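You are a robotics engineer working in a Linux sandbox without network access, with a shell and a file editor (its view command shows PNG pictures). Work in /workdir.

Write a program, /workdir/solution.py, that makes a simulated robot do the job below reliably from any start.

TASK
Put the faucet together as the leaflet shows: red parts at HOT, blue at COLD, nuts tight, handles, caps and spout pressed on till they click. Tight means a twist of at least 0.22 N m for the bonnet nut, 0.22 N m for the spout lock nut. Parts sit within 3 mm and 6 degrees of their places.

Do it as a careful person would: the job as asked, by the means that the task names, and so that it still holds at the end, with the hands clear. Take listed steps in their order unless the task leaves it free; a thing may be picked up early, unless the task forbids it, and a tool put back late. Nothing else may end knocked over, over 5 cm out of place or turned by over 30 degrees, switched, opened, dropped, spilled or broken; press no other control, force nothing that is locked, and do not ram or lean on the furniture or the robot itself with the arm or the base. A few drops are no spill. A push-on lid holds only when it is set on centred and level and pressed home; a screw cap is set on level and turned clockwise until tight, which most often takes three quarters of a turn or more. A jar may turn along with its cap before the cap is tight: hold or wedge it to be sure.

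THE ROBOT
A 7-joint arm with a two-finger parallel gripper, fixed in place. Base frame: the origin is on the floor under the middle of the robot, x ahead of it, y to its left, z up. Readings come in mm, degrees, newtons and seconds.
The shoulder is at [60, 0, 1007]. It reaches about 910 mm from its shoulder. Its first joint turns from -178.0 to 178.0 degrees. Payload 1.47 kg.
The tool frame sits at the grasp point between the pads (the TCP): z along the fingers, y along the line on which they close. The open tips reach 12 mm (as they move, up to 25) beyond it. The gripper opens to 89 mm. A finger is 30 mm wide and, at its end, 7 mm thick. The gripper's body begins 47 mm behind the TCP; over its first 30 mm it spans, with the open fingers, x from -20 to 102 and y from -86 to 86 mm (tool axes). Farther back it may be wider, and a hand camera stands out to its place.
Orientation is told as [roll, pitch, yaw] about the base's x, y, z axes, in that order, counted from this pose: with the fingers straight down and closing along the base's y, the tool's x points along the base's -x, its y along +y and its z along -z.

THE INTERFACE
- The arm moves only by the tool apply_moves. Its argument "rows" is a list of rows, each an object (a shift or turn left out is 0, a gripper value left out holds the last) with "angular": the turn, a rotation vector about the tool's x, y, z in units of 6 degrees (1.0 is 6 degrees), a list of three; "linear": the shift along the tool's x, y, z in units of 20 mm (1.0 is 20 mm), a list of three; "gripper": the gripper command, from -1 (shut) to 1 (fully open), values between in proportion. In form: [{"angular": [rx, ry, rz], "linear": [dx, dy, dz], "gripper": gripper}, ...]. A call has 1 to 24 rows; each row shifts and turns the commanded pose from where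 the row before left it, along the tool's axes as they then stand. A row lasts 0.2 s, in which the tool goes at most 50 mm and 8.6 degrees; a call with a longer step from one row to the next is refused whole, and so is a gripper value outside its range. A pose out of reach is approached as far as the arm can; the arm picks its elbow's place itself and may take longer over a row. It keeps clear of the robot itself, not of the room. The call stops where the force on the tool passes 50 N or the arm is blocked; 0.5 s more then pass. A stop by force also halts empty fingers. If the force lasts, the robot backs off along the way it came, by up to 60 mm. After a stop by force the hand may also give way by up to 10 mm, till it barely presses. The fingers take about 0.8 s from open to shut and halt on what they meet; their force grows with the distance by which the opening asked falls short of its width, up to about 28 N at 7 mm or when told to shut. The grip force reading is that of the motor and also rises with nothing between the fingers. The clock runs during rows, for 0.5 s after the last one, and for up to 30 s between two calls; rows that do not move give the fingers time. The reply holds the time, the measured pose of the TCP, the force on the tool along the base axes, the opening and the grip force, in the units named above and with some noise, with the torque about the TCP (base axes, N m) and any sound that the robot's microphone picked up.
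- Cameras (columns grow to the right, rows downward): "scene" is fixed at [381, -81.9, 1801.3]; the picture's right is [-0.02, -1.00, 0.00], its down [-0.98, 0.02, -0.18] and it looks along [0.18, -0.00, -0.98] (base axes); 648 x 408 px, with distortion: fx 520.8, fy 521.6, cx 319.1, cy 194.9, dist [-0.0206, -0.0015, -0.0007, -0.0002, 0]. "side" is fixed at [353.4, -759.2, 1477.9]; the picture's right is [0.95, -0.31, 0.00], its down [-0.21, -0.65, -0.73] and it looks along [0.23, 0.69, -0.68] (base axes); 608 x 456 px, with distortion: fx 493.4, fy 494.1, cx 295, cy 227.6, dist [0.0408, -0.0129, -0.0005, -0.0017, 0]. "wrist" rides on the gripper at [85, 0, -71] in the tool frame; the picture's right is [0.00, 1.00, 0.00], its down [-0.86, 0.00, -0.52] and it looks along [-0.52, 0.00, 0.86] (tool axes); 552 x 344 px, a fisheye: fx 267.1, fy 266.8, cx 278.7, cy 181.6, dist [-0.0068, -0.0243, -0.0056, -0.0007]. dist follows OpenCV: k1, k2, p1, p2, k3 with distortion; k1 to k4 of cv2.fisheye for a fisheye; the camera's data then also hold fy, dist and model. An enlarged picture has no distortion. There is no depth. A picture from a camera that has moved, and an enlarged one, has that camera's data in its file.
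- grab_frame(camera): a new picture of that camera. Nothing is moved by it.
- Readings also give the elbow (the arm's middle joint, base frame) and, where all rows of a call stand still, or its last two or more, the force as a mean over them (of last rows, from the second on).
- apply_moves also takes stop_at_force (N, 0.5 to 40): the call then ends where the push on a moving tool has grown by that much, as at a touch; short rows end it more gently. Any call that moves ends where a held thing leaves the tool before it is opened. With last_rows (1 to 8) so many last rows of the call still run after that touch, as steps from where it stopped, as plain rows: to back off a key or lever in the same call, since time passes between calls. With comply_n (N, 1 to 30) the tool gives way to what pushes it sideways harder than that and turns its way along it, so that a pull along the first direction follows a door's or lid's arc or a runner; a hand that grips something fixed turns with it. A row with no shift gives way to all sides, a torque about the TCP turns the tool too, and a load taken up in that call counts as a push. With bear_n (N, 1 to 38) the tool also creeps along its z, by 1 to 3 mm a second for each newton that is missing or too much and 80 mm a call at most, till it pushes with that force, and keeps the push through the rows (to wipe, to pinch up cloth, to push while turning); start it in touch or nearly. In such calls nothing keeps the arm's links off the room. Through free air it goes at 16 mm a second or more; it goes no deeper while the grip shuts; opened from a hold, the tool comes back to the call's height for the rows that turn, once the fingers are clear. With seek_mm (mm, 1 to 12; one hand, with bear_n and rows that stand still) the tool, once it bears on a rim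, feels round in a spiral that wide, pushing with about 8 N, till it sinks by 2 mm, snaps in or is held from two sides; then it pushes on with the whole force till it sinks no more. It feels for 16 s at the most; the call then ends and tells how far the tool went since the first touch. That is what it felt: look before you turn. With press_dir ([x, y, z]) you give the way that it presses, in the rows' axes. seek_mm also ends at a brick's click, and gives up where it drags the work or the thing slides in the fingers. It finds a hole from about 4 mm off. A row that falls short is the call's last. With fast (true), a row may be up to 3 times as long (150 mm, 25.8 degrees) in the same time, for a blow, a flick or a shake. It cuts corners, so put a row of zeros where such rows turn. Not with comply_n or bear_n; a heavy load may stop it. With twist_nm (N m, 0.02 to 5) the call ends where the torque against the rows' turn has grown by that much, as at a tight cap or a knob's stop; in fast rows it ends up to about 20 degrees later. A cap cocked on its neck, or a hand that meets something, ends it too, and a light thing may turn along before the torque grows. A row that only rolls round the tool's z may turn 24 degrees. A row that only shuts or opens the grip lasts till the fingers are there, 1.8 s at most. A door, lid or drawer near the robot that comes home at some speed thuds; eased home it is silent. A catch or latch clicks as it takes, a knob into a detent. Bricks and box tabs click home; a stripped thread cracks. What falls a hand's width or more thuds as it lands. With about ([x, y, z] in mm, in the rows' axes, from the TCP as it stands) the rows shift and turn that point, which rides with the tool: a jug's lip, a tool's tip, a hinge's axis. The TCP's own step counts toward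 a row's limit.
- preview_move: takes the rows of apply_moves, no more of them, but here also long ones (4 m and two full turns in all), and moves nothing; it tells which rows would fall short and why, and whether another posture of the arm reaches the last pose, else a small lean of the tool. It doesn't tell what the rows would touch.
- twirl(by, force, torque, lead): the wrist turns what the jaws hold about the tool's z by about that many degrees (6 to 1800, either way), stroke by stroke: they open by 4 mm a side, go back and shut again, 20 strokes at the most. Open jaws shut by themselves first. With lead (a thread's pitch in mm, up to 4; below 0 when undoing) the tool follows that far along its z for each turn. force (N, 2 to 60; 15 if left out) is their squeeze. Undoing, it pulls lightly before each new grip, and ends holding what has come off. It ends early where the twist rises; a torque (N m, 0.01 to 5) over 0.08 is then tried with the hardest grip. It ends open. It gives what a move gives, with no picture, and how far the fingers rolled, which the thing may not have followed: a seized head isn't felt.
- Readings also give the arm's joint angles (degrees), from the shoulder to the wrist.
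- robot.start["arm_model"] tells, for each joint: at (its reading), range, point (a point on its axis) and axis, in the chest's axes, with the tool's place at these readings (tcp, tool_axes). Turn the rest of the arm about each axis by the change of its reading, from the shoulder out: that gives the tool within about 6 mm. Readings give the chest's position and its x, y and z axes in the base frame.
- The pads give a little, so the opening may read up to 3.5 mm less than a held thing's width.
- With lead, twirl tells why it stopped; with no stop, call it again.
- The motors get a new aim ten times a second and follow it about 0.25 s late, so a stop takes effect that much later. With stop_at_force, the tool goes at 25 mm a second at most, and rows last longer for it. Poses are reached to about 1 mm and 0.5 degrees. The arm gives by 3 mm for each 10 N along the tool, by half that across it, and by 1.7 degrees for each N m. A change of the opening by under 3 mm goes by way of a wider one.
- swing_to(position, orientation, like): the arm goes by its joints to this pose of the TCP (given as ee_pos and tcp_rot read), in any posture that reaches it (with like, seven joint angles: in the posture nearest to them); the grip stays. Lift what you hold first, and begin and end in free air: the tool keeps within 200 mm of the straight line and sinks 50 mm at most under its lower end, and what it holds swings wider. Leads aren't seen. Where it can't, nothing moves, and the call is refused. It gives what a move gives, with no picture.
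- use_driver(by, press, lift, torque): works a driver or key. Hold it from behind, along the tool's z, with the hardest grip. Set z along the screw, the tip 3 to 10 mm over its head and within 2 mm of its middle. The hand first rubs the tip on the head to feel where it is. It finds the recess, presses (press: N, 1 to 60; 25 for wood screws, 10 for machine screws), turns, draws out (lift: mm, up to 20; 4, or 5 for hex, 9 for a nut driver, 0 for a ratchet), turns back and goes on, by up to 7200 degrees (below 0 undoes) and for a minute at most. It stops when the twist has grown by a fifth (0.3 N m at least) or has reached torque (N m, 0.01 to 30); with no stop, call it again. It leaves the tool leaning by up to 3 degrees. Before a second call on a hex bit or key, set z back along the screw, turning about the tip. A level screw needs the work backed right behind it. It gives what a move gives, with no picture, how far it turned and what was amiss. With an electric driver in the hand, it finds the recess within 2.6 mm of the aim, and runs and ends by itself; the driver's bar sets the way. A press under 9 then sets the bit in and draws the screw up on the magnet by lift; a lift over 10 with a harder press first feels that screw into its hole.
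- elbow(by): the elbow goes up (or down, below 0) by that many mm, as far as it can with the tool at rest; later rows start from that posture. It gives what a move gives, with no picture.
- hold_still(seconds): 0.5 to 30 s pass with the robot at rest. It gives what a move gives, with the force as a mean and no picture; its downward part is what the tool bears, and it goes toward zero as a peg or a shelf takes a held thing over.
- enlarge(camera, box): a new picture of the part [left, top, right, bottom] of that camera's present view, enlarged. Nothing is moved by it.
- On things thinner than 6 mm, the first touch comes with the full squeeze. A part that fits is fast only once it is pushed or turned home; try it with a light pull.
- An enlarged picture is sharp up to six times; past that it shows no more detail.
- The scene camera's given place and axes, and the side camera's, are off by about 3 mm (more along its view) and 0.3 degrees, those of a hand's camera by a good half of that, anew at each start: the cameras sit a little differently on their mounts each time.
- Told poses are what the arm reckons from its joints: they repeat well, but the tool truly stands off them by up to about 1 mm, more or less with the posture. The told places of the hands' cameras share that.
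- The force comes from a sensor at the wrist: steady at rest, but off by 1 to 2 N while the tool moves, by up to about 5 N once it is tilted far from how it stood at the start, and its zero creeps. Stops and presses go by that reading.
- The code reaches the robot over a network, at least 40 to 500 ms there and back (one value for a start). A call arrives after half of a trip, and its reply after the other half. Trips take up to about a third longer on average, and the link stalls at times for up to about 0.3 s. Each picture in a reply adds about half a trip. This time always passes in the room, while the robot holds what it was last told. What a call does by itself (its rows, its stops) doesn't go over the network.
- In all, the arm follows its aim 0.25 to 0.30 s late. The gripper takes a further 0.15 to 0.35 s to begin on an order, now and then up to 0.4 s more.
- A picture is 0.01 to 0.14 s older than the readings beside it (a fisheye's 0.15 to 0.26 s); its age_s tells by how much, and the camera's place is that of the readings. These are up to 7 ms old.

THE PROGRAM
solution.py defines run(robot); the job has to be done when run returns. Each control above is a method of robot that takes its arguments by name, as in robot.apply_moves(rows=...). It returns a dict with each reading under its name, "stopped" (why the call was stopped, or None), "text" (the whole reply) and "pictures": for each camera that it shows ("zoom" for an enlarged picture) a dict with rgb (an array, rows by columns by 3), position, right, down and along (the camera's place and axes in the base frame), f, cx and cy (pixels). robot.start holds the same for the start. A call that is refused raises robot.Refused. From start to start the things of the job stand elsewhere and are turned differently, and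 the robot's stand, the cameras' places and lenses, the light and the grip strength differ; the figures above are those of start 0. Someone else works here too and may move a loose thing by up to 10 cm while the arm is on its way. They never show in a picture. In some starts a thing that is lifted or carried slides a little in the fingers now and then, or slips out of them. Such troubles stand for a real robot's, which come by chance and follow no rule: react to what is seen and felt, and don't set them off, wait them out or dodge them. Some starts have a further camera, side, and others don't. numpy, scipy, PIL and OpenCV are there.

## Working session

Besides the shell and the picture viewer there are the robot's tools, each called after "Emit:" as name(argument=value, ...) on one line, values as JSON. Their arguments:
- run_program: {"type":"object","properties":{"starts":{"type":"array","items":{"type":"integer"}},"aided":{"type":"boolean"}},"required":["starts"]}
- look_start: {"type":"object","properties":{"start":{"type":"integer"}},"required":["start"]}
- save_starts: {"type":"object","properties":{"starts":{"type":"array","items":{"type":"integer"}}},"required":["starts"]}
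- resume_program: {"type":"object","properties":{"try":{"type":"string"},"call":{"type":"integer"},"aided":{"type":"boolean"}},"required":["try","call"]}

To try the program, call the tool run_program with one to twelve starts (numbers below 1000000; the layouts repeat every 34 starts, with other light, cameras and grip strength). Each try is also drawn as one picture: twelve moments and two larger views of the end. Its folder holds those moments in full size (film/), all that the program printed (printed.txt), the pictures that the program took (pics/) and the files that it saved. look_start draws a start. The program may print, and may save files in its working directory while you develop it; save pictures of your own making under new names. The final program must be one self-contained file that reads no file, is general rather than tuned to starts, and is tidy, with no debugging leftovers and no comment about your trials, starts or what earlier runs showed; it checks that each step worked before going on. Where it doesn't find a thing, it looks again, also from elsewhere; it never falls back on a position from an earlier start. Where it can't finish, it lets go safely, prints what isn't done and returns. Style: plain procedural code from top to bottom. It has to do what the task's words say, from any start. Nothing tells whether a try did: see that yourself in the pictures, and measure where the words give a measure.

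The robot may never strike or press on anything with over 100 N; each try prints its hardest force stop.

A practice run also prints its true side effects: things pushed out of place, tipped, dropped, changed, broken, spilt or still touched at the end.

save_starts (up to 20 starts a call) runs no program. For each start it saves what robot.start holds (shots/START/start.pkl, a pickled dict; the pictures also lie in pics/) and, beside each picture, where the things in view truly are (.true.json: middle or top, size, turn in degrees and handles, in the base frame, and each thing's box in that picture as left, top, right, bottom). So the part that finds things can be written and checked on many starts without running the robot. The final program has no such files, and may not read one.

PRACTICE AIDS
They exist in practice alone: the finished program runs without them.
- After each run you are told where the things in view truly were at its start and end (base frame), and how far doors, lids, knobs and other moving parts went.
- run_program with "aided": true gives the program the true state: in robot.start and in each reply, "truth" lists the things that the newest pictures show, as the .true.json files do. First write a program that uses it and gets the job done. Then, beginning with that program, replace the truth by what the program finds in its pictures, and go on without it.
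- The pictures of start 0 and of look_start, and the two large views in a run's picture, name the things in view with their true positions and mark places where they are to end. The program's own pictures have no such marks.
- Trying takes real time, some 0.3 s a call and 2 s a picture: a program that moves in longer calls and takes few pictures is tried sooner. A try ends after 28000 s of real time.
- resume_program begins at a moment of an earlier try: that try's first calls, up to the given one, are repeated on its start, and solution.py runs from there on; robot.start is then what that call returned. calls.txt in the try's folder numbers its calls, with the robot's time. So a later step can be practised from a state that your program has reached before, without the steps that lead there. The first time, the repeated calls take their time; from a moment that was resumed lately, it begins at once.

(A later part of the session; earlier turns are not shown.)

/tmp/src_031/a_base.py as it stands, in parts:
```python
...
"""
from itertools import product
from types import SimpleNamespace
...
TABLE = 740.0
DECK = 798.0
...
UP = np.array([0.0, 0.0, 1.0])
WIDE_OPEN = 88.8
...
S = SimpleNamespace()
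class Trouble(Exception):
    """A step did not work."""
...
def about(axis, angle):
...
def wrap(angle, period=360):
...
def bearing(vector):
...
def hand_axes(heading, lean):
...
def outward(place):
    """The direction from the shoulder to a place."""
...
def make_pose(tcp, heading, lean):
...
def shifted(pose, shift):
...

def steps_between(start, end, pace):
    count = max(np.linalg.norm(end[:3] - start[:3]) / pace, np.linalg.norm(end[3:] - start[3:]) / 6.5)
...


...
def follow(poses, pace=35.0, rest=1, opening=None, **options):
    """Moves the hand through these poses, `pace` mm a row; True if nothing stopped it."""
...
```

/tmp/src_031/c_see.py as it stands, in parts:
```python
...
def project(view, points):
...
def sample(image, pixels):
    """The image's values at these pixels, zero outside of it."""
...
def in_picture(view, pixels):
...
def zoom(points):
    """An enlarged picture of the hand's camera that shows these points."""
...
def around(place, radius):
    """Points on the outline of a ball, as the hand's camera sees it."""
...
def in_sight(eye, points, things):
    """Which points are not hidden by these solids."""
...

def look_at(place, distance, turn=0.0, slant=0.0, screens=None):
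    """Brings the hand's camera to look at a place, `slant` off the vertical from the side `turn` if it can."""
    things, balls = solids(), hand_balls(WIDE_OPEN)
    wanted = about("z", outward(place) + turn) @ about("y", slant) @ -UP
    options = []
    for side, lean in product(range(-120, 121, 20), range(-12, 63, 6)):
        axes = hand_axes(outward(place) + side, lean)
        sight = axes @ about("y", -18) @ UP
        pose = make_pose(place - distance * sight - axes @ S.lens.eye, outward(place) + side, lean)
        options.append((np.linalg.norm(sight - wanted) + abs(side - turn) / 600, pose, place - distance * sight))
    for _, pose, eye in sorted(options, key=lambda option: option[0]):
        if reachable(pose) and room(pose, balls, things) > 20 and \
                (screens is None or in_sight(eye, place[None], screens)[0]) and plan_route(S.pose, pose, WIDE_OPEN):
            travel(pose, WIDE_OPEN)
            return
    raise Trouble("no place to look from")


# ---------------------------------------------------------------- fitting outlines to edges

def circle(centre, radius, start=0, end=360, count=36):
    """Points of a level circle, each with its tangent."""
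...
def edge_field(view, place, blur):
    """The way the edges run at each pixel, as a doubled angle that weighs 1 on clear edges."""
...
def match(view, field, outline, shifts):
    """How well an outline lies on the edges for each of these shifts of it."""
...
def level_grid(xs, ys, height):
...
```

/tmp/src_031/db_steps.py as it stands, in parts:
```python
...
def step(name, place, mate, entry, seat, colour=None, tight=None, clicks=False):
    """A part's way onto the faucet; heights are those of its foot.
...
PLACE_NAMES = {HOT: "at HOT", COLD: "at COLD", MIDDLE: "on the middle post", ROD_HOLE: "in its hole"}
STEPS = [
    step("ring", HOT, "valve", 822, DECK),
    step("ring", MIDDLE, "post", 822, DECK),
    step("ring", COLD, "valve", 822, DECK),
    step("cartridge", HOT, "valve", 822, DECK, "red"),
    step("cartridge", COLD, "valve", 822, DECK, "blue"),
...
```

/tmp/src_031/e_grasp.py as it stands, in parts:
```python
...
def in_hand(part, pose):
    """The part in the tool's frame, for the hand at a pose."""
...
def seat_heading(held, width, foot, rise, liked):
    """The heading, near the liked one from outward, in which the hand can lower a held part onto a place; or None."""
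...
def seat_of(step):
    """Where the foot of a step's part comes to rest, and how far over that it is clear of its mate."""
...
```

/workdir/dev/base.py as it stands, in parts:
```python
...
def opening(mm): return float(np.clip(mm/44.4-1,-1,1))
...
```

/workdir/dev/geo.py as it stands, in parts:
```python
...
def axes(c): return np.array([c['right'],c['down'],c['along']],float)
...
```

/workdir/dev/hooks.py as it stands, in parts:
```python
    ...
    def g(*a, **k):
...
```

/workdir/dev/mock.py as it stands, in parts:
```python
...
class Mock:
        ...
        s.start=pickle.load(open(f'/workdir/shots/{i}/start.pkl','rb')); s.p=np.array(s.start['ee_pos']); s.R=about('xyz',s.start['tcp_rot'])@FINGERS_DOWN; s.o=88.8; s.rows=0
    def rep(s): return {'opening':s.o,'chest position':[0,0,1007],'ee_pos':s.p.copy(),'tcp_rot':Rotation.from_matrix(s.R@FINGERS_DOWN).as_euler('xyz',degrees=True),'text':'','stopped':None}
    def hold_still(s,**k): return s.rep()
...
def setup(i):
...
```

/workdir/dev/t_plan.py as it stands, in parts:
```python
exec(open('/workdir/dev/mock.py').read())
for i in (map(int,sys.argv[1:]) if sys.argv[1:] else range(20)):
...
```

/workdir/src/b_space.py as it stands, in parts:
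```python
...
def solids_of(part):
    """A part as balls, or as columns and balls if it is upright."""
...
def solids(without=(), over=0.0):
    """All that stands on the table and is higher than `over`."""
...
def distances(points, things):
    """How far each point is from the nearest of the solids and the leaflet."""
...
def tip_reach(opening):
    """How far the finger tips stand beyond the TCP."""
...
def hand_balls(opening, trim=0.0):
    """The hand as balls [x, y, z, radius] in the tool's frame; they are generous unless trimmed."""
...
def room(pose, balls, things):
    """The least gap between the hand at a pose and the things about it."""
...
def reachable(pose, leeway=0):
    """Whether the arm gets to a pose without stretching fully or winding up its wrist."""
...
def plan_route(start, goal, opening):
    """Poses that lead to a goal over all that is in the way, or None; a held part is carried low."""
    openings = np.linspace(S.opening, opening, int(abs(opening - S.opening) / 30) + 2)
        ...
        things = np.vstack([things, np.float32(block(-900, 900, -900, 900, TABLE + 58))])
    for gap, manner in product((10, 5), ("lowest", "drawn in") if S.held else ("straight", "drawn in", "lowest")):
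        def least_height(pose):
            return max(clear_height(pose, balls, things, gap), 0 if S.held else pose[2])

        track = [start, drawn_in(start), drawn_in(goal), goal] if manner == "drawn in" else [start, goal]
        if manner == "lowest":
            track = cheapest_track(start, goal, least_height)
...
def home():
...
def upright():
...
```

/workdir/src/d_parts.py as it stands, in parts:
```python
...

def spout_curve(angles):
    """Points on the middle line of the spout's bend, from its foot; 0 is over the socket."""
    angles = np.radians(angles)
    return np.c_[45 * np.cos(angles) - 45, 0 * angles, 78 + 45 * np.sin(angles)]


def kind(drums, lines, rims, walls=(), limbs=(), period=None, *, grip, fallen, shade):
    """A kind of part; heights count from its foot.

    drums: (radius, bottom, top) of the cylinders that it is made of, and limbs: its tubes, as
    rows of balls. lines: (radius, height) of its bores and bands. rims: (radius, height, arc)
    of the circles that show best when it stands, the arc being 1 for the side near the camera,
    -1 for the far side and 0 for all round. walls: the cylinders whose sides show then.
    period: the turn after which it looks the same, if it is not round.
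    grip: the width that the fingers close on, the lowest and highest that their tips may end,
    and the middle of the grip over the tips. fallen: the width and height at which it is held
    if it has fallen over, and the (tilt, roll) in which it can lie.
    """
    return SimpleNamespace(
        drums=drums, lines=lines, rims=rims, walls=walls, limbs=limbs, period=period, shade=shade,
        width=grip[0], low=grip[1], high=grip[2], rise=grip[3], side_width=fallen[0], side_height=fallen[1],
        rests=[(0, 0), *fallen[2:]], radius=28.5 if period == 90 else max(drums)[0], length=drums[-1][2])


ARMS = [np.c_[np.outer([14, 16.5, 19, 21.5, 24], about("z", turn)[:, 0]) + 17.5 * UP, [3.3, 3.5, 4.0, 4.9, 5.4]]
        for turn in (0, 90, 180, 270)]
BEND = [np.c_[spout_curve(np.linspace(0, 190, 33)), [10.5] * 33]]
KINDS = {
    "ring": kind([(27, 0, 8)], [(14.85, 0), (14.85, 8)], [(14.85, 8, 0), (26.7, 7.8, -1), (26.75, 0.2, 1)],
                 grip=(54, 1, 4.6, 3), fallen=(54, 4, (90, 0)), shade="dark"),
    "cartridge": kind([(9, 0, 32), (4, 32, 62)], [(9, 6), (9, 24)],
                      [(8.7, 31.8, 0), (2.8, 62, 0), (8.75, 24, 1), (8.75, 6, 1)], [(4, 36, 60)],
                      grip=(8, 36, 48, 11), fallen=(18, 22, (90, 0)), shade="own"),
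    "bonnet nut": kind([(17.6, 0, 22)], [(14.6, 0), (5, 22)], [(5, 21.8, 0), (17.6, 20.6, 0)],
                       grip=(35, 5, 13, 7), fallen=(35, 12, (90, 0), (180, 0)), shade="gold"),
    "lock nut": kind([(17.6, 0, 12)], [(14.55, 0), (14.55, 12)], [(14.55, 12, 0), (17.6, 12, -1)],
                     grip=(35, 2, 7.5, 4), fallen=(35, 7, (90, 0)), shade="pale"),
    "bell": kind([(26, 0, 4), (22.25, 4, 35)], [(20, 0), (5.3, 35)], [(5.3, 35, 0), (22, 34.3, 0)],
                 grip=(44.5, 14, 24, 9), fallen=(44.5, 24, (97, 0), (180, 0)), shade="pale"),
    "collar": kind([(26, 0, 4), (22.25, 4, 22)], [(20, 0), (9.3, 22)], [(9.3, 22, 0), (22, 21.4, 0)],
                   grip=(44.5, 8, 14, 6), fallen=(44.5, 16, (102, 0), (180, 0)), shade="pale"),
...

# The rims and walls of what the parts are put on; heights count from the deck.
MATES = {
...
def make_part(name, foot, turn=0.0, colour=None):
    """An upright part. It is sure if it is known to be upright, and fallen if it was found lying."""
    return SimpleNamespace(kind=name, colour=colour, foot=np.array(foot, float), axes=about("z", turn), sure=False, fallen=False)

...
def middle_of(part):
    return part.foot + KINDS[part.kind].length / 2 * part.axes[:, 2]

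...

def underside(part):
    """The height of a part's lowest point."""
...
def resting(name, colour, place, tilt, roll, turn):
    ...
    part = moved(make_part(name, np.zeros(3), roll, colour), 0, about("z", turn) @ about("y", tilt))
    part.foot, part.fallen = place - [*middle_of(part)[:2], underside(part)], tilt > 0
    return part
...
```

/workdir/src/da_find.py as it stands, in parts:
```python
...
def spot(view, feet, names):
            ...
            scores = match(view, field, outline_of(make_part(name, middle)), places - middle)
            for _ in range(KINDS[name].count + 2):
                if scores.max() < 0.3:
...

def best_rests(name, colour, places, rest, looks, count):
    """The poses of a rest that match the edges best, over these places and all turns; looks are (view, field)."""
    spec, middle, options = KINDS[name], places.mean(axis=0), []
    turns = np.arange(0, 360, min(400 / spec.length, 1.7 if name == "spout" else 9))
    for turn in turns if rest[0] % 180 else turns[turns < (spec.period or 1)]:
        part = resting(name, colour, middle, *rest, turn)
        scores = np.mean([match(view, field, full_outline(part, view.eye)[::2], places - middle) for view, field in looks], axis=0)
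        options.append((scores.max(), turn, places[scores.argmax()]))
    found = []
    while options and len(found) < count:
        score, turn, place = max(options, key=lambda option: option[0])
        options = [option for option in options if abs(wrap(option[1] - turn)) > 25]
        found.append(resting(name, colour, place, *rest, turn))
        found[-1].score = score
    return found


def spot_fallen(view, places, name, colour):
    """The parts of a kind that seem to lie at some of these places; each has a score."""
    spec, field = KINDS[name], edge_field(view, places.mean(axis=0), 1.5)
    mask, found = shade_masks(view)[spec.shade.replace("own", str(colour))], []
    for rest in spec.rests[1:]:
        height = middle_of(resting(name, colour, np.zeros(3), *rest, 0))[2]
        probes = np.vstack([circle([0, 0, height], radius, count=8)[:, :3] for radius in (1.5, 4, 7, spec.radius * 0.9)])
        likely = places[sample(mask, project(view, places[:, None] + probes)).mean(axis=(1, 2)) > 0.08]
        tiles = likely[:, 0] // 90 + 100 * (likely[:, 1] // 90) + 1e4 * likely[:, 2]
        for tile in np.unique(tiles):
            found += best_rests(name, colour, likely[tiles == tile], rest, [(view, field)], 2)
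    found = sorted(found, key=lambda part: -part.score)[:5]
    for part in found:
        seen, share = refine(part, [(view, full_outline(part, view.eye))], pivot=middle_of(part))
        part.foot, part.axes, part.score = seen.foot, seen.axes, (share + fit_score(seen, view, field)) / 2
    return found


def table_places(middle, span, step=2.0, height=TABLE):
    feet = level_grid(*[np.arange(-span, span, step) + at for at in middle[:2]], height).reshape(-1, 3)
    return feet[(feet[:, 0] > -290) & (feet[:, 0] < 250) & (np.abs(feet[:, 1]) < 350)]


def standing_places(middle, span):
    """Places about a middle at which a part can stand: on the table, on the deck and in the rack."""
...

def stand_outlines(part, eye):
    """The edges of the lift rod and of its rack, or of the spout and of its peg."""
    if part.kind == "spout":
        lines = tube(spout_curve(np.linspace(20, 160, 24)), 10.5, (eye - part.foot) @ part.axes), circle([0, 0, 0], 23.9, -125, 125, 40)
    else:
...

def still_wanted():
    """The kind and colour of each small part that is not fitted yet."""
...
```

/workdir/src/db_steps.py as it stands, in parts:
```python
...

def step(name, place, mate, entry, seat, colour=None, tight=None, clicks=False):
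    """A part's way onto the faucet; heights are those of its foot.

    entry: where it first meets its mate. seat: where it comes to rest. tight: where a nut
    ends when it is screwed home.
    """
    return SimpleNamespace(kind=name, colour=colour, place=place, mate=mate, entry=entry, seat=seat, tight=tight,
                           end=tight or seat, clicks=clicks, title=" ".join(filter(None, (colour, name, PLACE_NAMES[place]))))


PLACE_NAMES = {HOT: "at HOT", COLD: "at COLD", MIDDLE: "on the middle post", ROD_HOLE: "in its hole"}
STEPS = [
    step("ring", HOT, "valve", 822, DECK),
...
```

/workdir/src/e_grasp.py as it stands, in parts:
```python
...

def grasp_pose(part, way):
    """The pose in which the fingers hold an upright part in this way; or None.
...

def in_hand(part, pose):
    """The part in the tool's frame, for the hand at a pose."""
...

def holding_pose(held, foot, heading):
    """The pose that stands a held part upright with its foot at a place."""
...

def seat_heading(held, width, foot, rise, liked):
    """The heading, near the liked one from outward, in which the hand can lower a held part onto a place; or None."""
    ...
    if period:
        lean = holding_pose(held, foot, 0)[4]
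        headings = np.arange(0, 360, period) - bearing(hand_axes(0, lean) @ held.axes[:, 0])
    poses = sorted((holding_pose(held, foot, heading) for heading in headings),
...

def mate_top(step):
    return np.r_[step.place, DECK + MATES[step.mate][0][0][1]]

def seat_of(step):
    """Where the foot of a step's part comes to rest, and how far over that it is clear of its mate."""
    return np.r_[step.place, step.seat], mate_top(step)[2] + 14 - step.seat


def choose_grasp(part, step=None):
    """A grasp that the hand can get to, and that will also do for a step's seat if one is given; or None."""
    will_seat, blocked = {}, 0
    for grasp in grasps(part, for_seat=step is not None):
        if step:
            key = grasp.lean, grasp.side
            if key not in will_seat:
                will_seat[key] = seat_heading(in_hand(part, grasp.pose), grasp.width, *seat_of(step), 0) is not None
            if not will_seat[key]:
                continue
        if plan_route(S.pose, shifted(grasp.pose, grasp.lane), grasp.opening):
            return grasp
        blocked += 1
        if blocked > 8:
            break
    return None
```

View /workdir/pics/m.png

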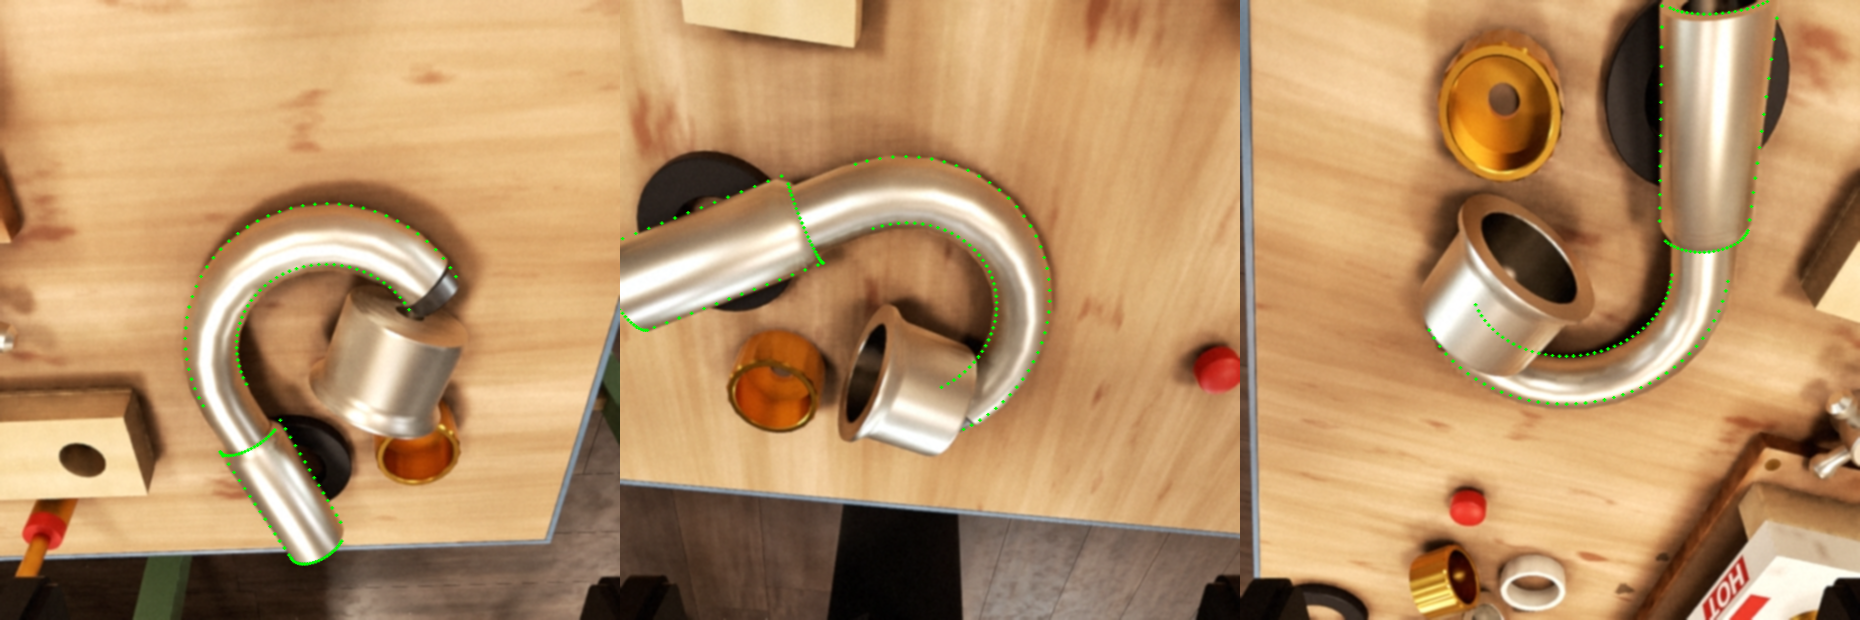

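```bash
cd /workdir; python3 - <<'E'
import re
def sub(path, old, new, count=1):
    s=open(path).read(); assert s.count(old)>=1, (path, old[:60]); open(path,'w').write(s.replace(old,new) if count==0 else s.replace(old,new,count))
p='src/d_parts.py'
s=open(p).read()
a=s.index('def spout_curve'); b=s.index('# The rims and walls of what')
s=s[:a]+'''def spout_curve(angles):
    """Points on the middle line of the spout's bend, from its foot; 0 is over the socket."""
    angles = np.radians(angles)
    return np.c_[45 * np.cos(angles) - 45, 0 * angles, 80 + 45 * np.sin(angles)]


def kind(drums, lines, rims, walls=(), limbs=(), period=None, *, grip, shade, rests, holds):
    """A kind of part; heights count from its foot.

    drums: (radius, bottom, top) of the cylinders that it is made of, and limbs: its tubes, as
    rows of balls. lines: (radius, height) of its bores and bands. rims: (radius, height, arc)
    of the circles that show best when it stands, the arc being 1 for the side near the camera,
    -1 for the far side and 0 for all round. walls: the cylinders whose sides show then.
    period: the turn after which it looks the same, if it is not round.
    grip: the width that the fingers close on, the lowest and highest that their tips may end,
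    and the middle of the grip over the tips. rests: the (tilt, roll) in which it can lie if it
    has fallen over. holds: the (width, height, distance from its axis) at which it is held then.
    """
    core = np.vstack([[0, 0, 0], [0, 0, drums[-1][2]], *[limb[:, :3] for limb in limbs]])
    radius = 28.5 if period == 90 else max(drums)[0]
    return SimpleNamespace(
        drums=drums, lines=lines, rims=rims, walls=walls, limbs=limbs, period=period, shade=shade, holds=holds,
        rests=[(0, 0), *rests], width=grip[0], low=grip[1], high=grip[2], rise=grip[3], radius=radius, length=core[:, 2].max(),
        middle=(core.min(axis=0) + core.max(axis=0)) / 2, size=np.hypot(np.hypot(*np.ptp(core, axis=0)[::2]) / 2, radius))


ARMS = [np.c_[np.outer([14, 16.5, 19, 21.5, 24], about("z", turn)[:, 0]) + 17.5 * UP, [3.3, 3.5, 4.0, 4.9, 5.4]]
        for turn in (0, 90, 180, 270)]
BEND = [np.c_[np.vstack([np.outer([68, 74], UP), spout_curve(np.linspace(0, 172, 31))]), [10] * 33]]
KINDS = {
    "ring": kind([(27, 0, 8)], [(14.85, 0), (14.85, 8)], [(14.85, 8, 0), (26.7, 7.8, -1), (26.75, 0.2, 1)],
                 grip=(54, 1, 4.6, 3), shade="dark", rests=[(90, 0)], holds=[(54, 4, 0)]),
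    "cartridge": kind([(9, 0, 32), (4, 32, 62)], [(9, 6), (9, 24)],
                      [(8.7, 31.8, 0), (2.8, 62, 0), (8.75, 24, 1), (8.75, 6, 1)], [(4, 36, 60)],
                      grip=(8, 36, 48, 11), shade="own", rests=[(90, 0)], holds=[(18, 22, 0), (18, 27, 0)]),
    "bonnet nut": kind([(17.6, 0, 22)], [(15.2, 0), (5, 22)], [(5, 21.8, 0), (17.6, 20.6, 0)],
                       grip=(35, 5, 13, 7), shade="gold", rests=[(90, 0), (180, 0)], holds=[(35, 11, 0), (35, 15, 0)]),
    "lock nut": kind([(17.6, 0, 12)], [(14.55, 0), (14.55, 12)], [(14.55, 12, 0), (17.6, 12, -1)],
                     grip=(35, 2, 7.5, 4), shade="pale", rests=[(90, 0)], holds=[(35, 7, 0)]),
    "bell": kind([(26, 0, 4), (22.25, 4, 35)], [(20, 0), (5.3, 35)], [(5.3, 35, 0), (22, 34.3, 0)],
                 grip=(44.5, 14, 24, 9), shade="pale", rests=[(97, 0), (180, 0)], holds=[(44.5, 23, 0), (44.5, 28, 0), (52, 2, 0)]),
    "collar": kind([(26, 0, 4), (22.25, 4, 22)], [(20, 0), (9.3, 22)], [(9.3, 22, 0), (22, 21.4, 0)],
                   grip=(44.5, 8, 14, 6), shade="pale", rests=[(102, 0), (180, 0)], holds=[(44.5, 18, 0), (52, 2, 0)]),
    "handle": kind([(11, 0, 26)], [(4.5, 0), (5.15, 26)], [(5.15, 26, 0), (10.5, 26, 0)], [], ARMS, 90,
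                   grip=(43.2, 5, 8.5, 11), shade="pale", rests=[(55, 45), (180, 45)], holds=[(44, 17.5, 16.5), (44, 17.5, -16.5)]),
    "cap": kind([(4.5, 0, 6), (8.8, 6, 14)], [], [(8.65, 12.85, -1), (8.75, 6, 1)],
                grip=(17.6, 6.8, 9.3, 3), shade="own", rests=[(54, 0), (90, 0), (180, 0)], holds=[(17.6, 10, 0)]),
    "rod": kind([(3, 0, 110), (7.5, 110, 122)], [], [(7.1, 121.6, -1), (2.9, 1.2, 1), (7.35, 110.2, 1)],
                [(3, 3, 50), (3, 56, 100)], grip=(15, 103, 114, 8), shade="pale", rests=[(87.6, 0)], holds=[(15, 116, 0)]),
    "spout": kind([(14, 0, 61)], [(9, 0)], [(14, 0.2, 1), (14, 59.5, 1), (11, 64, 1)], [(14, 2, 58)], BEND, 360,
                  grip=(21, 0, 0, 0), shade="pale", rests=[(92, 90), (92, -90)], holds=[(28, 46, 0)]),
}

'''+s[b:]
open(p,'w').write(s)
sub(p,'return part.foot + KINDS[part.kind].length / 2 * part.axes[:, 2]','return part.foot + part.axes @ KINDS[part.kind].middle')
sub(p,'''    """An upright part. It is sure if it is known to be upright, and fallen if it was found lying."""
    return SimpleNamespace(kind=name, colour=colour, foot=np.array(foot, float), axes=about("z", turn), sure=False, fallen=False)''',
'''    """An upright part. It is sure till it is found to be elsewhere, and fallen if it was found lying."""
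    return SimpleNamespace(kind=name, colour=colour, foot=np.array(foot, float), axes=about("z", turn), sure=True, fallen=False)''')
sub(p,'''def underside(part):''','''def top_of(part):
    """The point over a part's middle that is as high as the part."""
    return np.r_[middle_of(part)[:2], (balls_of(part) @ [0, 0, 1, 1]).max()]


def underside(part):''')

p='src/da_find.py'
sub(p,'for _ in range(KINDS[name].count + 2):','for _ in range(5):')
sub(p,'tube(spout_curve(np.linspace(20, 160, 24)), 10.5,','tube(spout_curve(np.linspace(20, 160, 24)), 10,')
s=open(p).read()
a=s.index('def best_rests'); b=s.index('def table_places')
s=s[:a]+'''def best_rests(name, colour, places, rest, looks, count):
    """The poses of a rest that match the edges best, over these places and all turns; looks are (view, field)."""
    spec, middle, options = KINDS[name], places.mean(axis=0), []
    turns = np.arange(0, 360, min(200 / spec.size, 9))
    for turn in turns if rest[0] % 180 else turns[turns < (spec.period or 1)]:
        part = resting(name, colour, middle, *rest, turn)
        scores = np.mean([match(view, field, full_outline(part, view.eye)[::2], places - middle) for view, field in looks], axis=0)
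        options.append((scores.max(), turn, places[scores.argmax()]))
    found = []
    while options and len(found) < count:
        score, turn, place = max(options, key=lambda option: option[0])
        options = [option for option in options if abs(wrap(option[1] - turn)) > 25]
        found.append(resting(name, colour, place, *rest, turn))
        found[-1].score, found[-1].ground = score, place[2]
    return found


def shade_of(view, name, colour):
    return shade_masks(view)[KINDS[name].shade.replace("own", str(colour))]


def spot_fallen(view, places, name, colour):
    """The parts of a kind that seem to lie at some of these places; each has a score."""
    spec, mask, found = KINDS[name], shade_of(view, name, colour), []
    looks = [(view, edge_field(view, places.mean(axis=0), 1.5 if name in LOOKS else 2.2))]
    if name not in LOOKS:
        places = places[(places[:, :2] % 4 < 2).all(axis=1)]
    for rest in spec.rests[1:]:
        height = middle_of(resting(name, colour, np.zeros(3), *rest, 0))[2]
        probes = np.vstack([circle([0, 0, height], radius, count=12)[:, :3] for radius in (1.5, 4, 7, 0.58 * spec.size)])
        likely = places[sample(mask, project(view, places[:, None] + probes)).mean(axis=(1, 2)) > 0.06]
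        tiles = likely[:, 0] // 90 + 100 * (likely[:, 1] // 90) + 1e4 * likely[:, 2]
        for tile in np.unique(tiles):
            found += best_rests(name, colour, likely[tiles == tile], rest, looks, 1)
    found = sorted(found, key=lambda part: -part.score)[:4]
    for part in found:
        seen, share = refine(part, [(view, full_outline(part, view.eye))], pivot=middle_of(part))
        part.foot, part.axes, part.score = seen.foot, seen.axes, (share + fit_score(seen, *looks[0])) / 2
    return found


def identify(find, wanted):
    """Looks at a find from three sides; gives the one of the wanted parts that it is, as it lies, or None."""
    middle, size, looks = middle_of(find), KINDS[find.kind].size, []
    for turn in (-100, 0, 100):
        look_at(middle, 185 + size, turn, 30)
        view = zoom(around(middle, size + 22))
        looks.append((view, edge_field(view, middle, 1.2)))
    places = table_places(middle, 15, 1.5, getattr(find, "ground", underside(find)))
    screens, options = solids(over=places[0, 2] + 5), []

    def showing(part):
        outlines = [(view, full_outline(part, view.eye)) for view, _ in looks]
        return [(view, outline[in_sight(view.eye, outline[:, :3], screens) | (np.arange(len(outline)) % 8 == 0)])
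                for view, outline in outlines]

    for name, colour in {item for item in wanted if item[0] == find.kind or item[0] in LOOKS}:
        for rest in KINDS[name].rests:
            for part in best_rests(name, colour, places, rest, looks, 2):
                for spread, reaches in (((4, 4, 4, 8, 8, 8), (4, 2.5)), ((3, 3, 3, 6, 6, 6), (2.5, 1.2))):
                    part, share = refine(part, showing(part), spread, reaches, pivot=middle_of(part))
                pairs = showing(part)
                lies_on = np.mean([match(view, field, outline, np.zeros((1, 3))) for (view, outline), (_, field) in zip(pairs, looks)])
                shaded = np.mean([sample(shade_of(view, name, colour), project(view, balls_of(part)[:, :3])).mean() for view, _ in looks])
                part.score = (share + lies_on) / 2 * (shaded > 0.08)
                options.append(part)
    part = max(options, key=lambda option: option.score)
    part.foot[2] += max(part.ground - underside(part), 0)
    if not part.fallen and underside(part) < part.ground + 2:
        part.foot[2], part.axes = part.ground, about("z", bearing(part.axes[:, 0]))
    return part if part.score > 0.5 else None


'''+s[b:]
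a=s.index('def standing_places'); b=s.index('def stand_outlines')
s=s[:a]+'''def free_places(middle, span):
    """Places about a middle at which no known thing stands: on the table, on the deck and in the rack."""
    on_deck = level_grid(np.arange(-42, 55, 2.0), np.arange(-142, 143, 2.0), DECK).reshape(-1, 3)
    feet = np.vstack([table_places(middle, span), on_deck])
    feet = np.vstack([feet[distances(feet + 6 * UP, solids()) > 5], S.rack_holes])
    return feet[np.abs(feet - middle)[:, :2].max(axis=1) < span]


'''+s[b:]
a=s.index('def still_wanted')
s=s[:a]+'''def missing():
    """The kind and colour of each part that is neither fitted nor found."""
    wanted = [(step.kind, step.colour) for step in STEPS[len(S.fitted):]]
    for part in S.loose:
        wanted.remove((part.kind, part.colour))
    return wanted


def at_home(part):
    """Whether a part is the lift rod in its rack or the spout on its peg."""
    return np.linalg.norm(part.foot - S.homes.get(part.kind, 0)) < 6


def still_there(part, sights):
    """Whether a part that was found before is seen as it was."""
    for middle, view in sights:
        if np.linalg.norm(part.foot - middle) < 230 and in_picture(view, project(view, part.foot)):
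            seen, share = refine(part, [(view, outline_of(part, view.eye))])
            if share > 0.65 and np.linalg.norm(seen.foot - part.foot) < 3.5:
                return True
    return False


def take_in(finds, trusted, passed_over):
    """Adds the best finds to the loose parts: as they are if they are trusted, else as a close look shows them."""
    def apart(find, other):
        return np.linalg.norm((middle_of(find) - middle_of(other))[:2]) > KINDS[find.kind].radius + KINDS[other.kind].radius - 9

    for find in sorted(finds, key=lambda find: -find.score):
        if find.score > 0.55 - 0.15 * find.fallen and (find.kind, find.colour) in missing() and len(passed_over) < 8 \\
                and all(apart(find, other) for other in S.loose + passed_over if other.kind in LOOKS):
            part = find if trusted else identify(find, missing())
            (S.loose if part else passed_over).append(part or find)


def survey(hints=()):
    """Looks the table over from above till all the parts are found, also from other sides and as fallen over."""
    rounds = (((60, 250), (-150, 215), (-150, 0), (-150, -215), (50, -250)),
              ((170, -280), (-60, -270), (-220, -110), (-40, 0), (-220, 110), (-60, 270), (170, 280)))
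    before, sights, passed_over = S.loose, [], []
    for middles in rounds:
        for x, y in middles:
            middle = np.array([x, y, TABLE + 20])
            look_at(middle, 350)
            sights.append((middle, zoom(around(middle, 150))))
        if not (S.stands or find_stands(sights)):
            continue
        if middles is rounds[0] and before:
            S.loose = [part for part in before if part.sure and (at_home(part) or still_there(part, sights))]
        names = sorted({name for name, _ in missing() if name in LOOKS})
        take_in([find for middle, view in sights for find in spot(view, free_places(middle, 190), names)], not before, passed_over)
        finds = [find for item in set(missing()) for middle, view in sights for find in spot_fallen(view, free_places(middle, 190), *item)]
        finds += [SimpleNamespace(**{**vars(part), "score": 0.6}) for part in [*before, *hints]]
        take_in(finds, False, passed_over)
        if not missing():
            return
        sights = []
    if not S.stands:
        raise Trouble("the lift rod or the spout was not found")
'''
open(p,'w').write(s)
E
grep -n "S.homes" src/*.py
```

```text
src/c_see.py:277:    S.held, S.clicked, S.off_centre, S.homes = None, False, [0.0], {}
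src/da_find.py:191:    S.homes = {part.kind: part.foot for part in found}
src/da_find.py:205:    return np.linalg.norm(part.foot - S.homes.get(part.kind, 0)) < 6
```

```bash
cd /workdir; cat > /tmp/ed.py <<'E'
def sub(path, old, new):
    path='/workdir/src/'+path
    s=open(path).read(); assert s.count(old)==1, (path, s.count(old), old[:70]); open(path,'w').write(s.replace(old,new))
def between(path, a, b, new):
    path='/workdir/src/'+path
    s=open(path).read(); i=s.index(a); j=s.index(b,i) if b else len(s); open(path,'w').write(s[:i]+new+s[j:])
E
python3 - <<'E'
exec(open('/tmp/ed.py').read())
sub('d_parts.py','''    """An upright part. It is sure till it is found to be elsewhere, and fallen if it was found lying."""
    return SimpleNamespace(kind=name, colour=colour, foot=np.array(foot, float), axes=about("z", turn), sure=True, fallen=False)''',
'''    """An upright part. It is sure till it is missed at its place; ground is the level that it rests on."""
    return SimpleNamespace(kind=name, colour=colour, foot=np.array(foot, float), axes=about("z", turn),
                           ground=foot[2], sure=True, fallen=False, score=0.6)''')
sub('d_parts.py','part.foot, part.fallen = place - [*middle_of(part)[:2], underside(part)], tilt > 0','part.foot, part.ground, part.fallen = place - [*middle_of(part)[:2], underside(part)], place[2], tilt > 0')
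sub('da_find.py','found[-1].score, found[-1].ground = score, place[2]','found[-1].score = score')
sub('da_find.py','getattr(find, "ground", underside(find))','find.ground')
sub('da_find.py','''    middle, size, looks = middle_of(find), KINDS[find.kind].size, []
    for turn in (-100, 0, 100):
        look_at(middle, 185 + size, turn, 30)''','''    middle, size, looks = middle_of(find), KINDS[find.kind].size, []
    screens, options = solids(over=find.ground + 5), []
    for turn in (-100, 0, 100):
        look_at(middle, 185 + size, turn, 30, screens)''')
sub('da_find.py','''    screens, options = solids(over=places[0, 2] + 5), []
''','')
between('da_find.py','def missing','def at_home','''def missing():
    """The kind and colour of each part that is neither fitted nor found."""
    wanted = Counter((step.kind, step.colour) for step in STEPS[len(S.fitted):])
    return sorted(wanted - Counter((part.kind, part.colour) for part in S.loose))


''')
sub('a_base.py','from itertools import product','from collections import Counter\nfrom itertools import product')
sub('da_find.py','for name, colour in {item for item in wanted if item[0] == find.kind or item[0] in LOOKS}:','for name, colour in [item for item in wanted if item[0] == find.kind or item[0] in LOOKS]:')
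between('da_find.py','def take_in',None,'''def take_in(finds, trusted, passed_over):
    """Adds the best finds to the loose parts: as they are if they are trusted, else as a close look shows them."""
    def apart(find, other):
        return np.linalg.norm((middle_of(find) - middle_of(other))[:2]) > KINDS[find.kind].radius + KINDS[other.kind].radius - 9

    for find in sorted(finds, key=lambda find: -find.score):
        others = passed_over + [part for part in S.loose if part.kind in LOOKS]
        if find.score > (0.4 if find.fallen else 0.55) and (find.kind, find.colour) in missing() \\
                and len(passed_over) < 8 and all(apart(find, other) for other in others):
            part = find if trusted else identify(find, missing())
            (S.loose if part else passed_over).append(part or find)


def survey():
    """Looks the table over from above till all the parts are found, also from other sides and as fallen over."""
    rounds = (((60, 250), (-150, 215), (-150, 0), (-150, -215), (50, -250)),
              ((170, -280), (-60, -270), (-220, -110), (-40, 0), (-220, 110), (-60, 270), (170, 280)))
    before, sights = S.loose, []
    for middles in rounds:
        for x, y in middles:
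            middle = np.array([x, y, TABLE + 20])
            look_at(middle, 350)
            sights.append((middle, zoom(around(middle, 150))))
        if not (S.stands or find_stands(sights)):
            continue
        if before and middles is rounds[0]:
            S.loose = [part for part in before if part.sure and (at_home(part) or still_there(part, sights))]
        names, passed_over = sorted({name for name, _ in missing() if name in LOOKS}), []
        take_in([find for middle, view in sights for find in spot(view, free_places(middle, 190), names)], not before, passed_over)
        if before or middles is rounds[1]:
            finds = [find for item in missing() for middle, view in sights for find in spot_fallen(view, free_places(middle, 190), *item)]
            take_in(finds + before + [make_part(name, foot) for name, foot in S.homes.items()], False, passed_over)
        if not missing():
            return
        sights = []
    if not S.stands:
        raise Trouble("the lift rod or the spout was not found")
''')
between('c_see.py','def look_at','# ---------------------------------------------------------------- fitting','''def look_at(place, distance, turn=0.0, slant=0.0, screens=None):
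    """Brings the hand's camera to look at a place past any screens, `slant` off the vertical from the side `turn` if it can."""
    things, balls = solids(), hand_balls(WIDE_OPEN)
    wanted = about("z", outward(place) + turn) @ about("y", slant) @ -UP
    options = []
    for side, lean in product(range(-120, 121, 20), range(-12, 63, 6)):
        axes = hand_axes(outward(place) + side, lean)
        sight = axes @ about("y", -18) @ UP
        pose = make_pose(place - distance * sight - axes @ S.lens.eye, outward(place) + side, lean)
        hidden = screens is not None and not in_sight(place - distance * sight, place[None], screens)[0]
        options.append((np.linalg.norm(sight - wanted) + abs(side - turn) / 600 + 2 * hidden, pose))
    for _, pose in sorted(options, key=lambda option: option[0]):
        if reachable(pose) and room(pose, balls, things) > 20 and plan_route(S.pose, pose, WIDE_OPEN):
            travel(pose, WIDE_OPEN)
            return
    raise Trouble("no place to look from")


''')

# ---- grasps
between('e_grasp.py','def grasp_pose','def in_hand','''def facing(part):
    """The way that a fallen part's top points; that of its own x if it stands, or stands on its head."""
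    return bearing(part.axes[:, 2 if part.fallen and part.axes[2, 2] > -0.95 else 0])


def grasp_pose(part, way):
    """The pose in which the fingers hold a part in this way; or None.

    The way tells the hand's heading from the part's own, its lean and how far off the pads'
    middle the part is. For an upright part it tells how high over its foot the finger tips
    end, and for a fallen one the hold and how deep between the fingers that lies.
    """
    spec, heading = KINDS[part.kind], facing(part) + way.turn
    axes, aside = hand_axes(heading, way.lean), np.median(S.off_centre)
    if part.fallen:
        touch = part.foot + way.height * part.axes[:, 2] + way.offset * np.cross(axes[:, 1], part.axes[:, 2])
        return make_pose(touch - axes @ [way.side, aside, tip_reach(way.width) - way.depth], heading, way.lean)
    if part.kind == "spout":
        touch = part.foot + part.axes @ spout_curve([20 + way.lean])[0]
        return make_pose(touch - axes @ [0, aside, tip_reach(way.width) - 16], heading, way.lean)
    edge = way.side - spec.rise * np.tan(np.radians(way.lean))
    height = way.low + (16 + edge * np.sign(way.lean)) * abs(np.sin(np.radians(way.lean)))
    if height > spec.high or abs(edge) > 11:
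        return None
    return make_pose(part.foot + height * UP - axes @ [edge, aside, tip_reach(way.width)], heading, way.lean)


def ways_to_hold(part, for_seat, fine):
    """The ways to hold an upright part; each has its cost."""
    spec = KINDS[part.kind]
    turns, sides = np.arange(0, 360, 7.5 if fine else 15), (0, -5, 5, -9, 9) if fine else (0, -8, 8)
    leans = range(-30, 56, 6) if fine else (0, 12, -12, 22, -22, 32, 42, 52)
    if part.kind == "handle":
        turns, sides, leans = range(45, 405, 90 if for_seat else 45), (0,), range(-24, 25 if for_seat else 49, 6)
    if part.kind == "spout":
        turns, sides, leans = (0,), (0,), range(24, 56, 6)
    low = 1.5 if part.kind in ("handle", "cap") and not for_seat else spec.low
    for turn, lean, side in product(turns, leans, sides):
        width = 56 if part.kind == "handle" and turn % 90 == 0 else spec.width
        yield SimpleNamespace(turn=turn, lean=lean, side=side, width=width, span=width, low=low,
                              next_lean=None, cost=abs(lean) / 4 + abs(side) / 2)


def hand_depth(lean, width):
    """How far under the TCP the hand needs room."""
    balls = hand_balls(width)
    return (1.3 * balls[:, 3] - balls[:, :3] @ hand_axes(0, lean)[2]).max() + 1


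def fits_hand(held, width):
    """Whether the fingers close on a held part with nothing else of it touching the hand."""
    balls, model = hand_balls(width + 4), make_part(held.kind, [-300, 0, TABLE])
    points = (balls[:, :3] - held.foot) @ held.axes + model.foot
    return (distances(points, np.float32(solids_of(model))) - balls[:, 3]).min() > 0.3


def next_leans(part, held, way):
    """The leans, each with its cost, in which a fallen part held in this way can be set down no more tilted than it is."""
    tilt = wrap(upright_lean(held) - way.lean)
    yield way.lean, abs(tilt) + 15 + abs(way.lean) / 3
    rests = [rest for rest, _ in KINDS[part.kind].rests if rest < abs(tilt) - 20 and part.kind in LOOKS]
    for rest, short, whole in product(rests, (0, 9, 18), (tilt, tilt - 360 * np.sign(tilt))):
        lean = way.lean + whole - np.sign(whole) * (rest + short)
        if -40 <= lean <= 62:
            drop = max(underside(moved(held, 0, hand_axes(0, lean))) + hand_depth(lean, way.width), 0)
            if drop < 9:
                yield lean, rest + 0.7 * short + 2.5 * drop + max(abs(lean), abs(way.lean)) / 8


def ways_to_right(part, for_seat):
    """The ways to hold a fallen part: to stand it on its seat, or else to set it down less tilted or turned to the side."""
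    spec, on_head, ways = KINDS[part.kind], part.axes[2, 2] < -0.95, []
    turns = (0, 180) if not on_head else (45,) if spec.period else (0,)
    spins = (0,) if not on_head else range(0, 360, spec.period or 20)
    for (width, height, offset), turn, lean in product(spec.holds, turns, range(-39, 63, 5)):
        depth_needed = hand_depth(lean, width)
        for side, depth in product((0, -6, 6, -11, 11), (4, 7, 11, 16, 21)):
            way = SimpleNamespace(turn=turn, lean=lean, side=side, depth=depth, width=width, height=height, offset=offset,
                                  span=2 * spec.radius)
            pose = grasp_pose(part, way)
            held = in_hand(part, pose)
            if pose[2] - depth_needed < part.ground or not fits_hand(held, width):
                continue
            leans = [(None, abs(lean) / 8 + (upright_lean(held) > 0) * 5)] * (-40 <= upright_lean(held) <= 62)
            for next_lean, cost in sorted(leans if for_seat else next_leans(part, held, way), key=lambda option: option[1])[:1]:
                cost += abs(side) / 3 + 40 / depth
                ways += [SimpleNamespace(**{**vars(way), "turn": turn + spin}, next_lean=next_lean, cost=cost) for spin in spins]
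    return ways


''')
between('e_grasp.py','def holding_pose','def seat_heading','''def upright_lean(held):
    """The lean in which the hand has a held part upright."""
    return np.degrees(np.arctan2(held.axes[0, 2], -held.axes[2, 2]))


def holding_pose(held, foot, heading):
    """The pose that stands a held part upright with its foot at a place."""
    return make_pose(foot - hand_axes(heading, upright_lean(held)) @ held.foot, heading, upright_lean(held))


def is_roomy(pose):
    """Whether a pose low over the table keeps the wrist well away from the robot."""
    return np.hypot(*(pose[:3] - 247 * hand_axes(*pose[3:])[:, 2] - S.shoulder)[:2]) > 290


def lane_is_free(pose, lane, balls, things, gap):
    """Whether the hand keeps a gap on its way from a pose along a lane, whose end must be well clear."""
    return reachable(pose) and reachable(shifted(pose, lane)) and all(
        room(shifted(pose, share * lane), balls, things) > gap + 8 * (share == 1) for share in (0, 1, 0.15, 0.3, 0.5, 0.75))


def grasps(part, for_seat):
    """The ways to take a part that have room, the better ones first; each has its lane and its opening."""
    things = solids([part], over=part.ground + 1)
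    rise = 60 if part.fallen else {"spout": 48, "rod": 68}.get(part.kind, max(68 - KINDS[part.kind].low, 40))
    ways = ways_to_right(part, for_seat) if part.fallen else None
    for slack, gap, trim in ((14, 5, 0), (8, 1.5, 0), (6, 0.8, 4))[part.fallen:]:
        options = [(way, grasp_pose(part, way)) for way in (ways if part.fallen else ways_to_hold(part, for_seat, trim > 0))]
        options = [(way, pose) for way, pose in options if pose is not None and reachable(pose) and (is_roomy(pose) or not part.fallen)]
        options.sort(key=lambda option: option[0].cost + abs(option[1][3] - outward(option[1])) / 100 + abs(option[1][3] - S.pose[3]) / 300)
        hands = {span: hand_balls(span + slack, trim) for span in {way.span for way, _ in options}}
        for way, pose in options:
            balls, along = hands[way.span], hand_axes(*pose[3:])[:, 2]
            if room(pose, balls, things) < gap:
                continue
            lanes = [(rise * UP, balls)]
            if way.lean and part.kind in LOOKS:
                lanes.append((along * rise / along[2], np.vstack([balls, balls_of(in_hand(part, pose))])))
            for lane, bulk in lanes:
                if lane_is_free(pose, lane, bulk, things, gap):
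                    yield SimpleNamespace(**vars(way), pose=pose, lane=lane, opening=way.span + slack)
                    break


''')
sub('e_grasp.py','''        lean = holding_pose(held, foot, 0)[4]
        headings = np.arange(0, 360, period) - bearing(hand_axes(0, lean) @ held.axes[:, 0])''','''        headings = np.arange(0, 360, period) - bearing(hand_axes(0, upright_lean(held)) @ held.axes[:, 0])''')
between('e_grasp.py','def mate_top',None,'''def seat_of(step):
    """Where the foot of a step's part comes to rest, and how far over that it is clear of its mate."""
    return np.r_[step.place, step.seat], step.top + 14 - step.seat


def choose_grasp(part, step=None):
    """A grasp that the hand can get to, and that will also do for a step's seat if one is given; or None."""
    if step and part.fallen and part.kind in LOOKS:
        return None
    will_seat, blocked = {}, 0
    for grasp in grasps(part, for_seat=step is not None):
        if step:
            key = grasp.lean, grasp.side, part.fallen and grasp.turn
            if key not in will_seat:
                will_seat[key] = seat_heading(in_hand(part, grasp.pose), grasp.width, *seat_of(step), 0) is not None
            if not will_seat[key]:
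                continue
        if plan_route(S.pose, shifted(grasp.pose, grasp.lane), grasp.opening):
            return grasp
        blocked += 1
        if blocked > 8:
            break
    return None
''')
between('db_steps.py','def step','PLACE_NAMES =','''def step(name, place, mate, entry, seat, colour=None, tight=None, clicks=False):
    """A part's way onto its mate; heights are those of its foot.

    entry: where it first meets its mate. seat: where it comes to rest. tight: where a nut
    ends when it is screwed home.
    """
    return SimpleNamespace(kind=name, colour=colour, place=place, mate=mate, entry=entry, seat=seat, tight=tight,
                           top=DECK + MATES[mate][0][0][1] if mate else entry, end=tight or seat, clicks=clicks,
                           title=" ".join(filter(None, (colour, name, PLACE_NAMES.get(place)))))


''')
E

```

```text
(no output)
```

```bash
cd /workdir; python3 - <<'E'
exec(open('/tmp/ed.py').read())
sub('da_find.py','screens, options = solids(over=find.ground + 5), []','screens, options = solids([find], over=find.ground + 5), []')
sub('b_space.py','''    for gap, manner in product((10, 5), ("lowest", "drawn in") if S.held else ("straight", "drawn in", "lowest")):
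        def least_height(pose):
            return max(clear_height(pose, balls, things, gap), 0 if S.held else pose[2])
''','''    for gap, manner in product((10, 5), ("lowest", "drawn in") if S.held else ("straight", "drawn in", "lowest")):
        raised = things + np.float32([0, 0, 0, 0, 0, 0, 12 * (S.held is not None and gap == 10), 0])

        def least_height(pose):
            return max(clear_height(pose, balls, raised, gap), 0 if S.held else pose[2])
''')
sub('b_space.py','''    """Poses that lead to a goal over all that is in the way, or None; a held part is carried low."""''','''    """Poses that lead to a goal over all that is in the way, or None; a held part is carried low, with room to sag."""''')
s=open('dev/mock.py').read()
s=s.replace("'text':'','stopped':None}","'text':'','stopped':None,'ft_force':np.zeros(3),'joint angles':[0,0,0,100,0,70,0]}\n    def preview_move(s,rows): return {'text':''}")
open('dev/mock.py','w').write(s)
s=open('dev/hooks.py').read()
s=s.replace("screens=solids(over=find.ground + 5)","screens=solids([find], over=find.ground + 5)")
open('dev/hooks.py','w').write(s)
E
cat > dev/t_right.py <<'E'
exec(open('/workdir/dev/mock.py').read())
rng=np.random.default_rng(int(sys.argv[1]))
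tilt=lambda p: np.degrees(np.arccos(np.clip(p.axes[2,2],-1,1)))
for name in sys.argv[2:] or KINDS:
  for rest in KINDS[name].rests[1:]:
    m=setup(int(rng.integers(20))); k=[s.kind for s in STEPS].index(name); st=STEPS[k]
    S.fitted=[make_part(s.kind,[*s.place,s.end]) for s in STEPS[:k]]
    for s in STEPS[:k+1]:
        p=next((p for p in S.loose if p.kind==s.kind),None); S.loose=[q for q in S.loose if q is not p]
    while True:
        p=resting(name,st.colour,np.array([rng.uniform(-220,-60),rng.uniform(-250,250),740]),*rest,rng.uniform(0,360)); b=balls_of(p)
        if (distances(b[:,:3],solids())-b[:,3]).min()>1: break
    S.loose.append(p); out=f'{name} {rest[0]} at {middle_of(p)[:2]} rel {wrap(facing(p)-outward(p.foot)):.0f}:'
    for _ in range(5):
        t=time.time(); aim=st; g=choose_grasp(p,st)
        if not g: aim=None; g=choose_grasp(p)
        if not g: out+=' STUCK'; break
        out+=f' [L{g.lean} h{g.pose[3]-outward(g.pose):.0f} s{g.side} d{getattr(g,"depth",0)} w{g.width} {time.time()-t:.0f}s'
        travel(shifted(g.pose,g.lane),g.opening); follow([g.pose],opening=g.width); S.held,S.width,S.next_lean=in_hand(p,g.pose),g.width,g.next_lean
        S.loose=[q for q in S.loose if q is not p]; lift(g.lane)
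        if aim: out+=f' SEAT lean {upright_lean(S.held):.0f} h {seat_heading(S.held,g.width,*seat_of(st),0)-outward(np.zeros(3)):.0f}]'; break
        t=time.time()
        try: q=set_down()
        except Trouble as e: out+=f' {e}]'; break
        out+=f' -> L{S.pose[4]:.0f} tilt {tilt(q):.0f} drop {underside(q)-740:.1f} {time.time()-t:.0f}s]'
        r=min(KINDS[name].rests,key=lambda r:abs(r[0]-tilt(q)-(-15 if name=='handle' else 0))+1e-3*abs(r[1]-rest[1]))
        p=resting(name,st.colour,np.r_[middle_of(q)[:2],740],*r,facing(q)); S.loose[-1]=p
    print(out,flush=True)
E
timeout 550 python3 dev/t_right.py 1
```

```text
Traceback (most recent call last):
  File "/workdir/dev/t_right.py", line 16, in <module>
    if not g: aim=None; g=choose_grasp(p)
                          ~~~~~~~~~~~~^^^
  File "<string>", line 169, in choose_grasp
  File "<string>", line 124, in grasps
  File "<string>", line 86, in ways_to_right
TypeError: can't multiply sequence by non-int of type 'numpy.bool'
```

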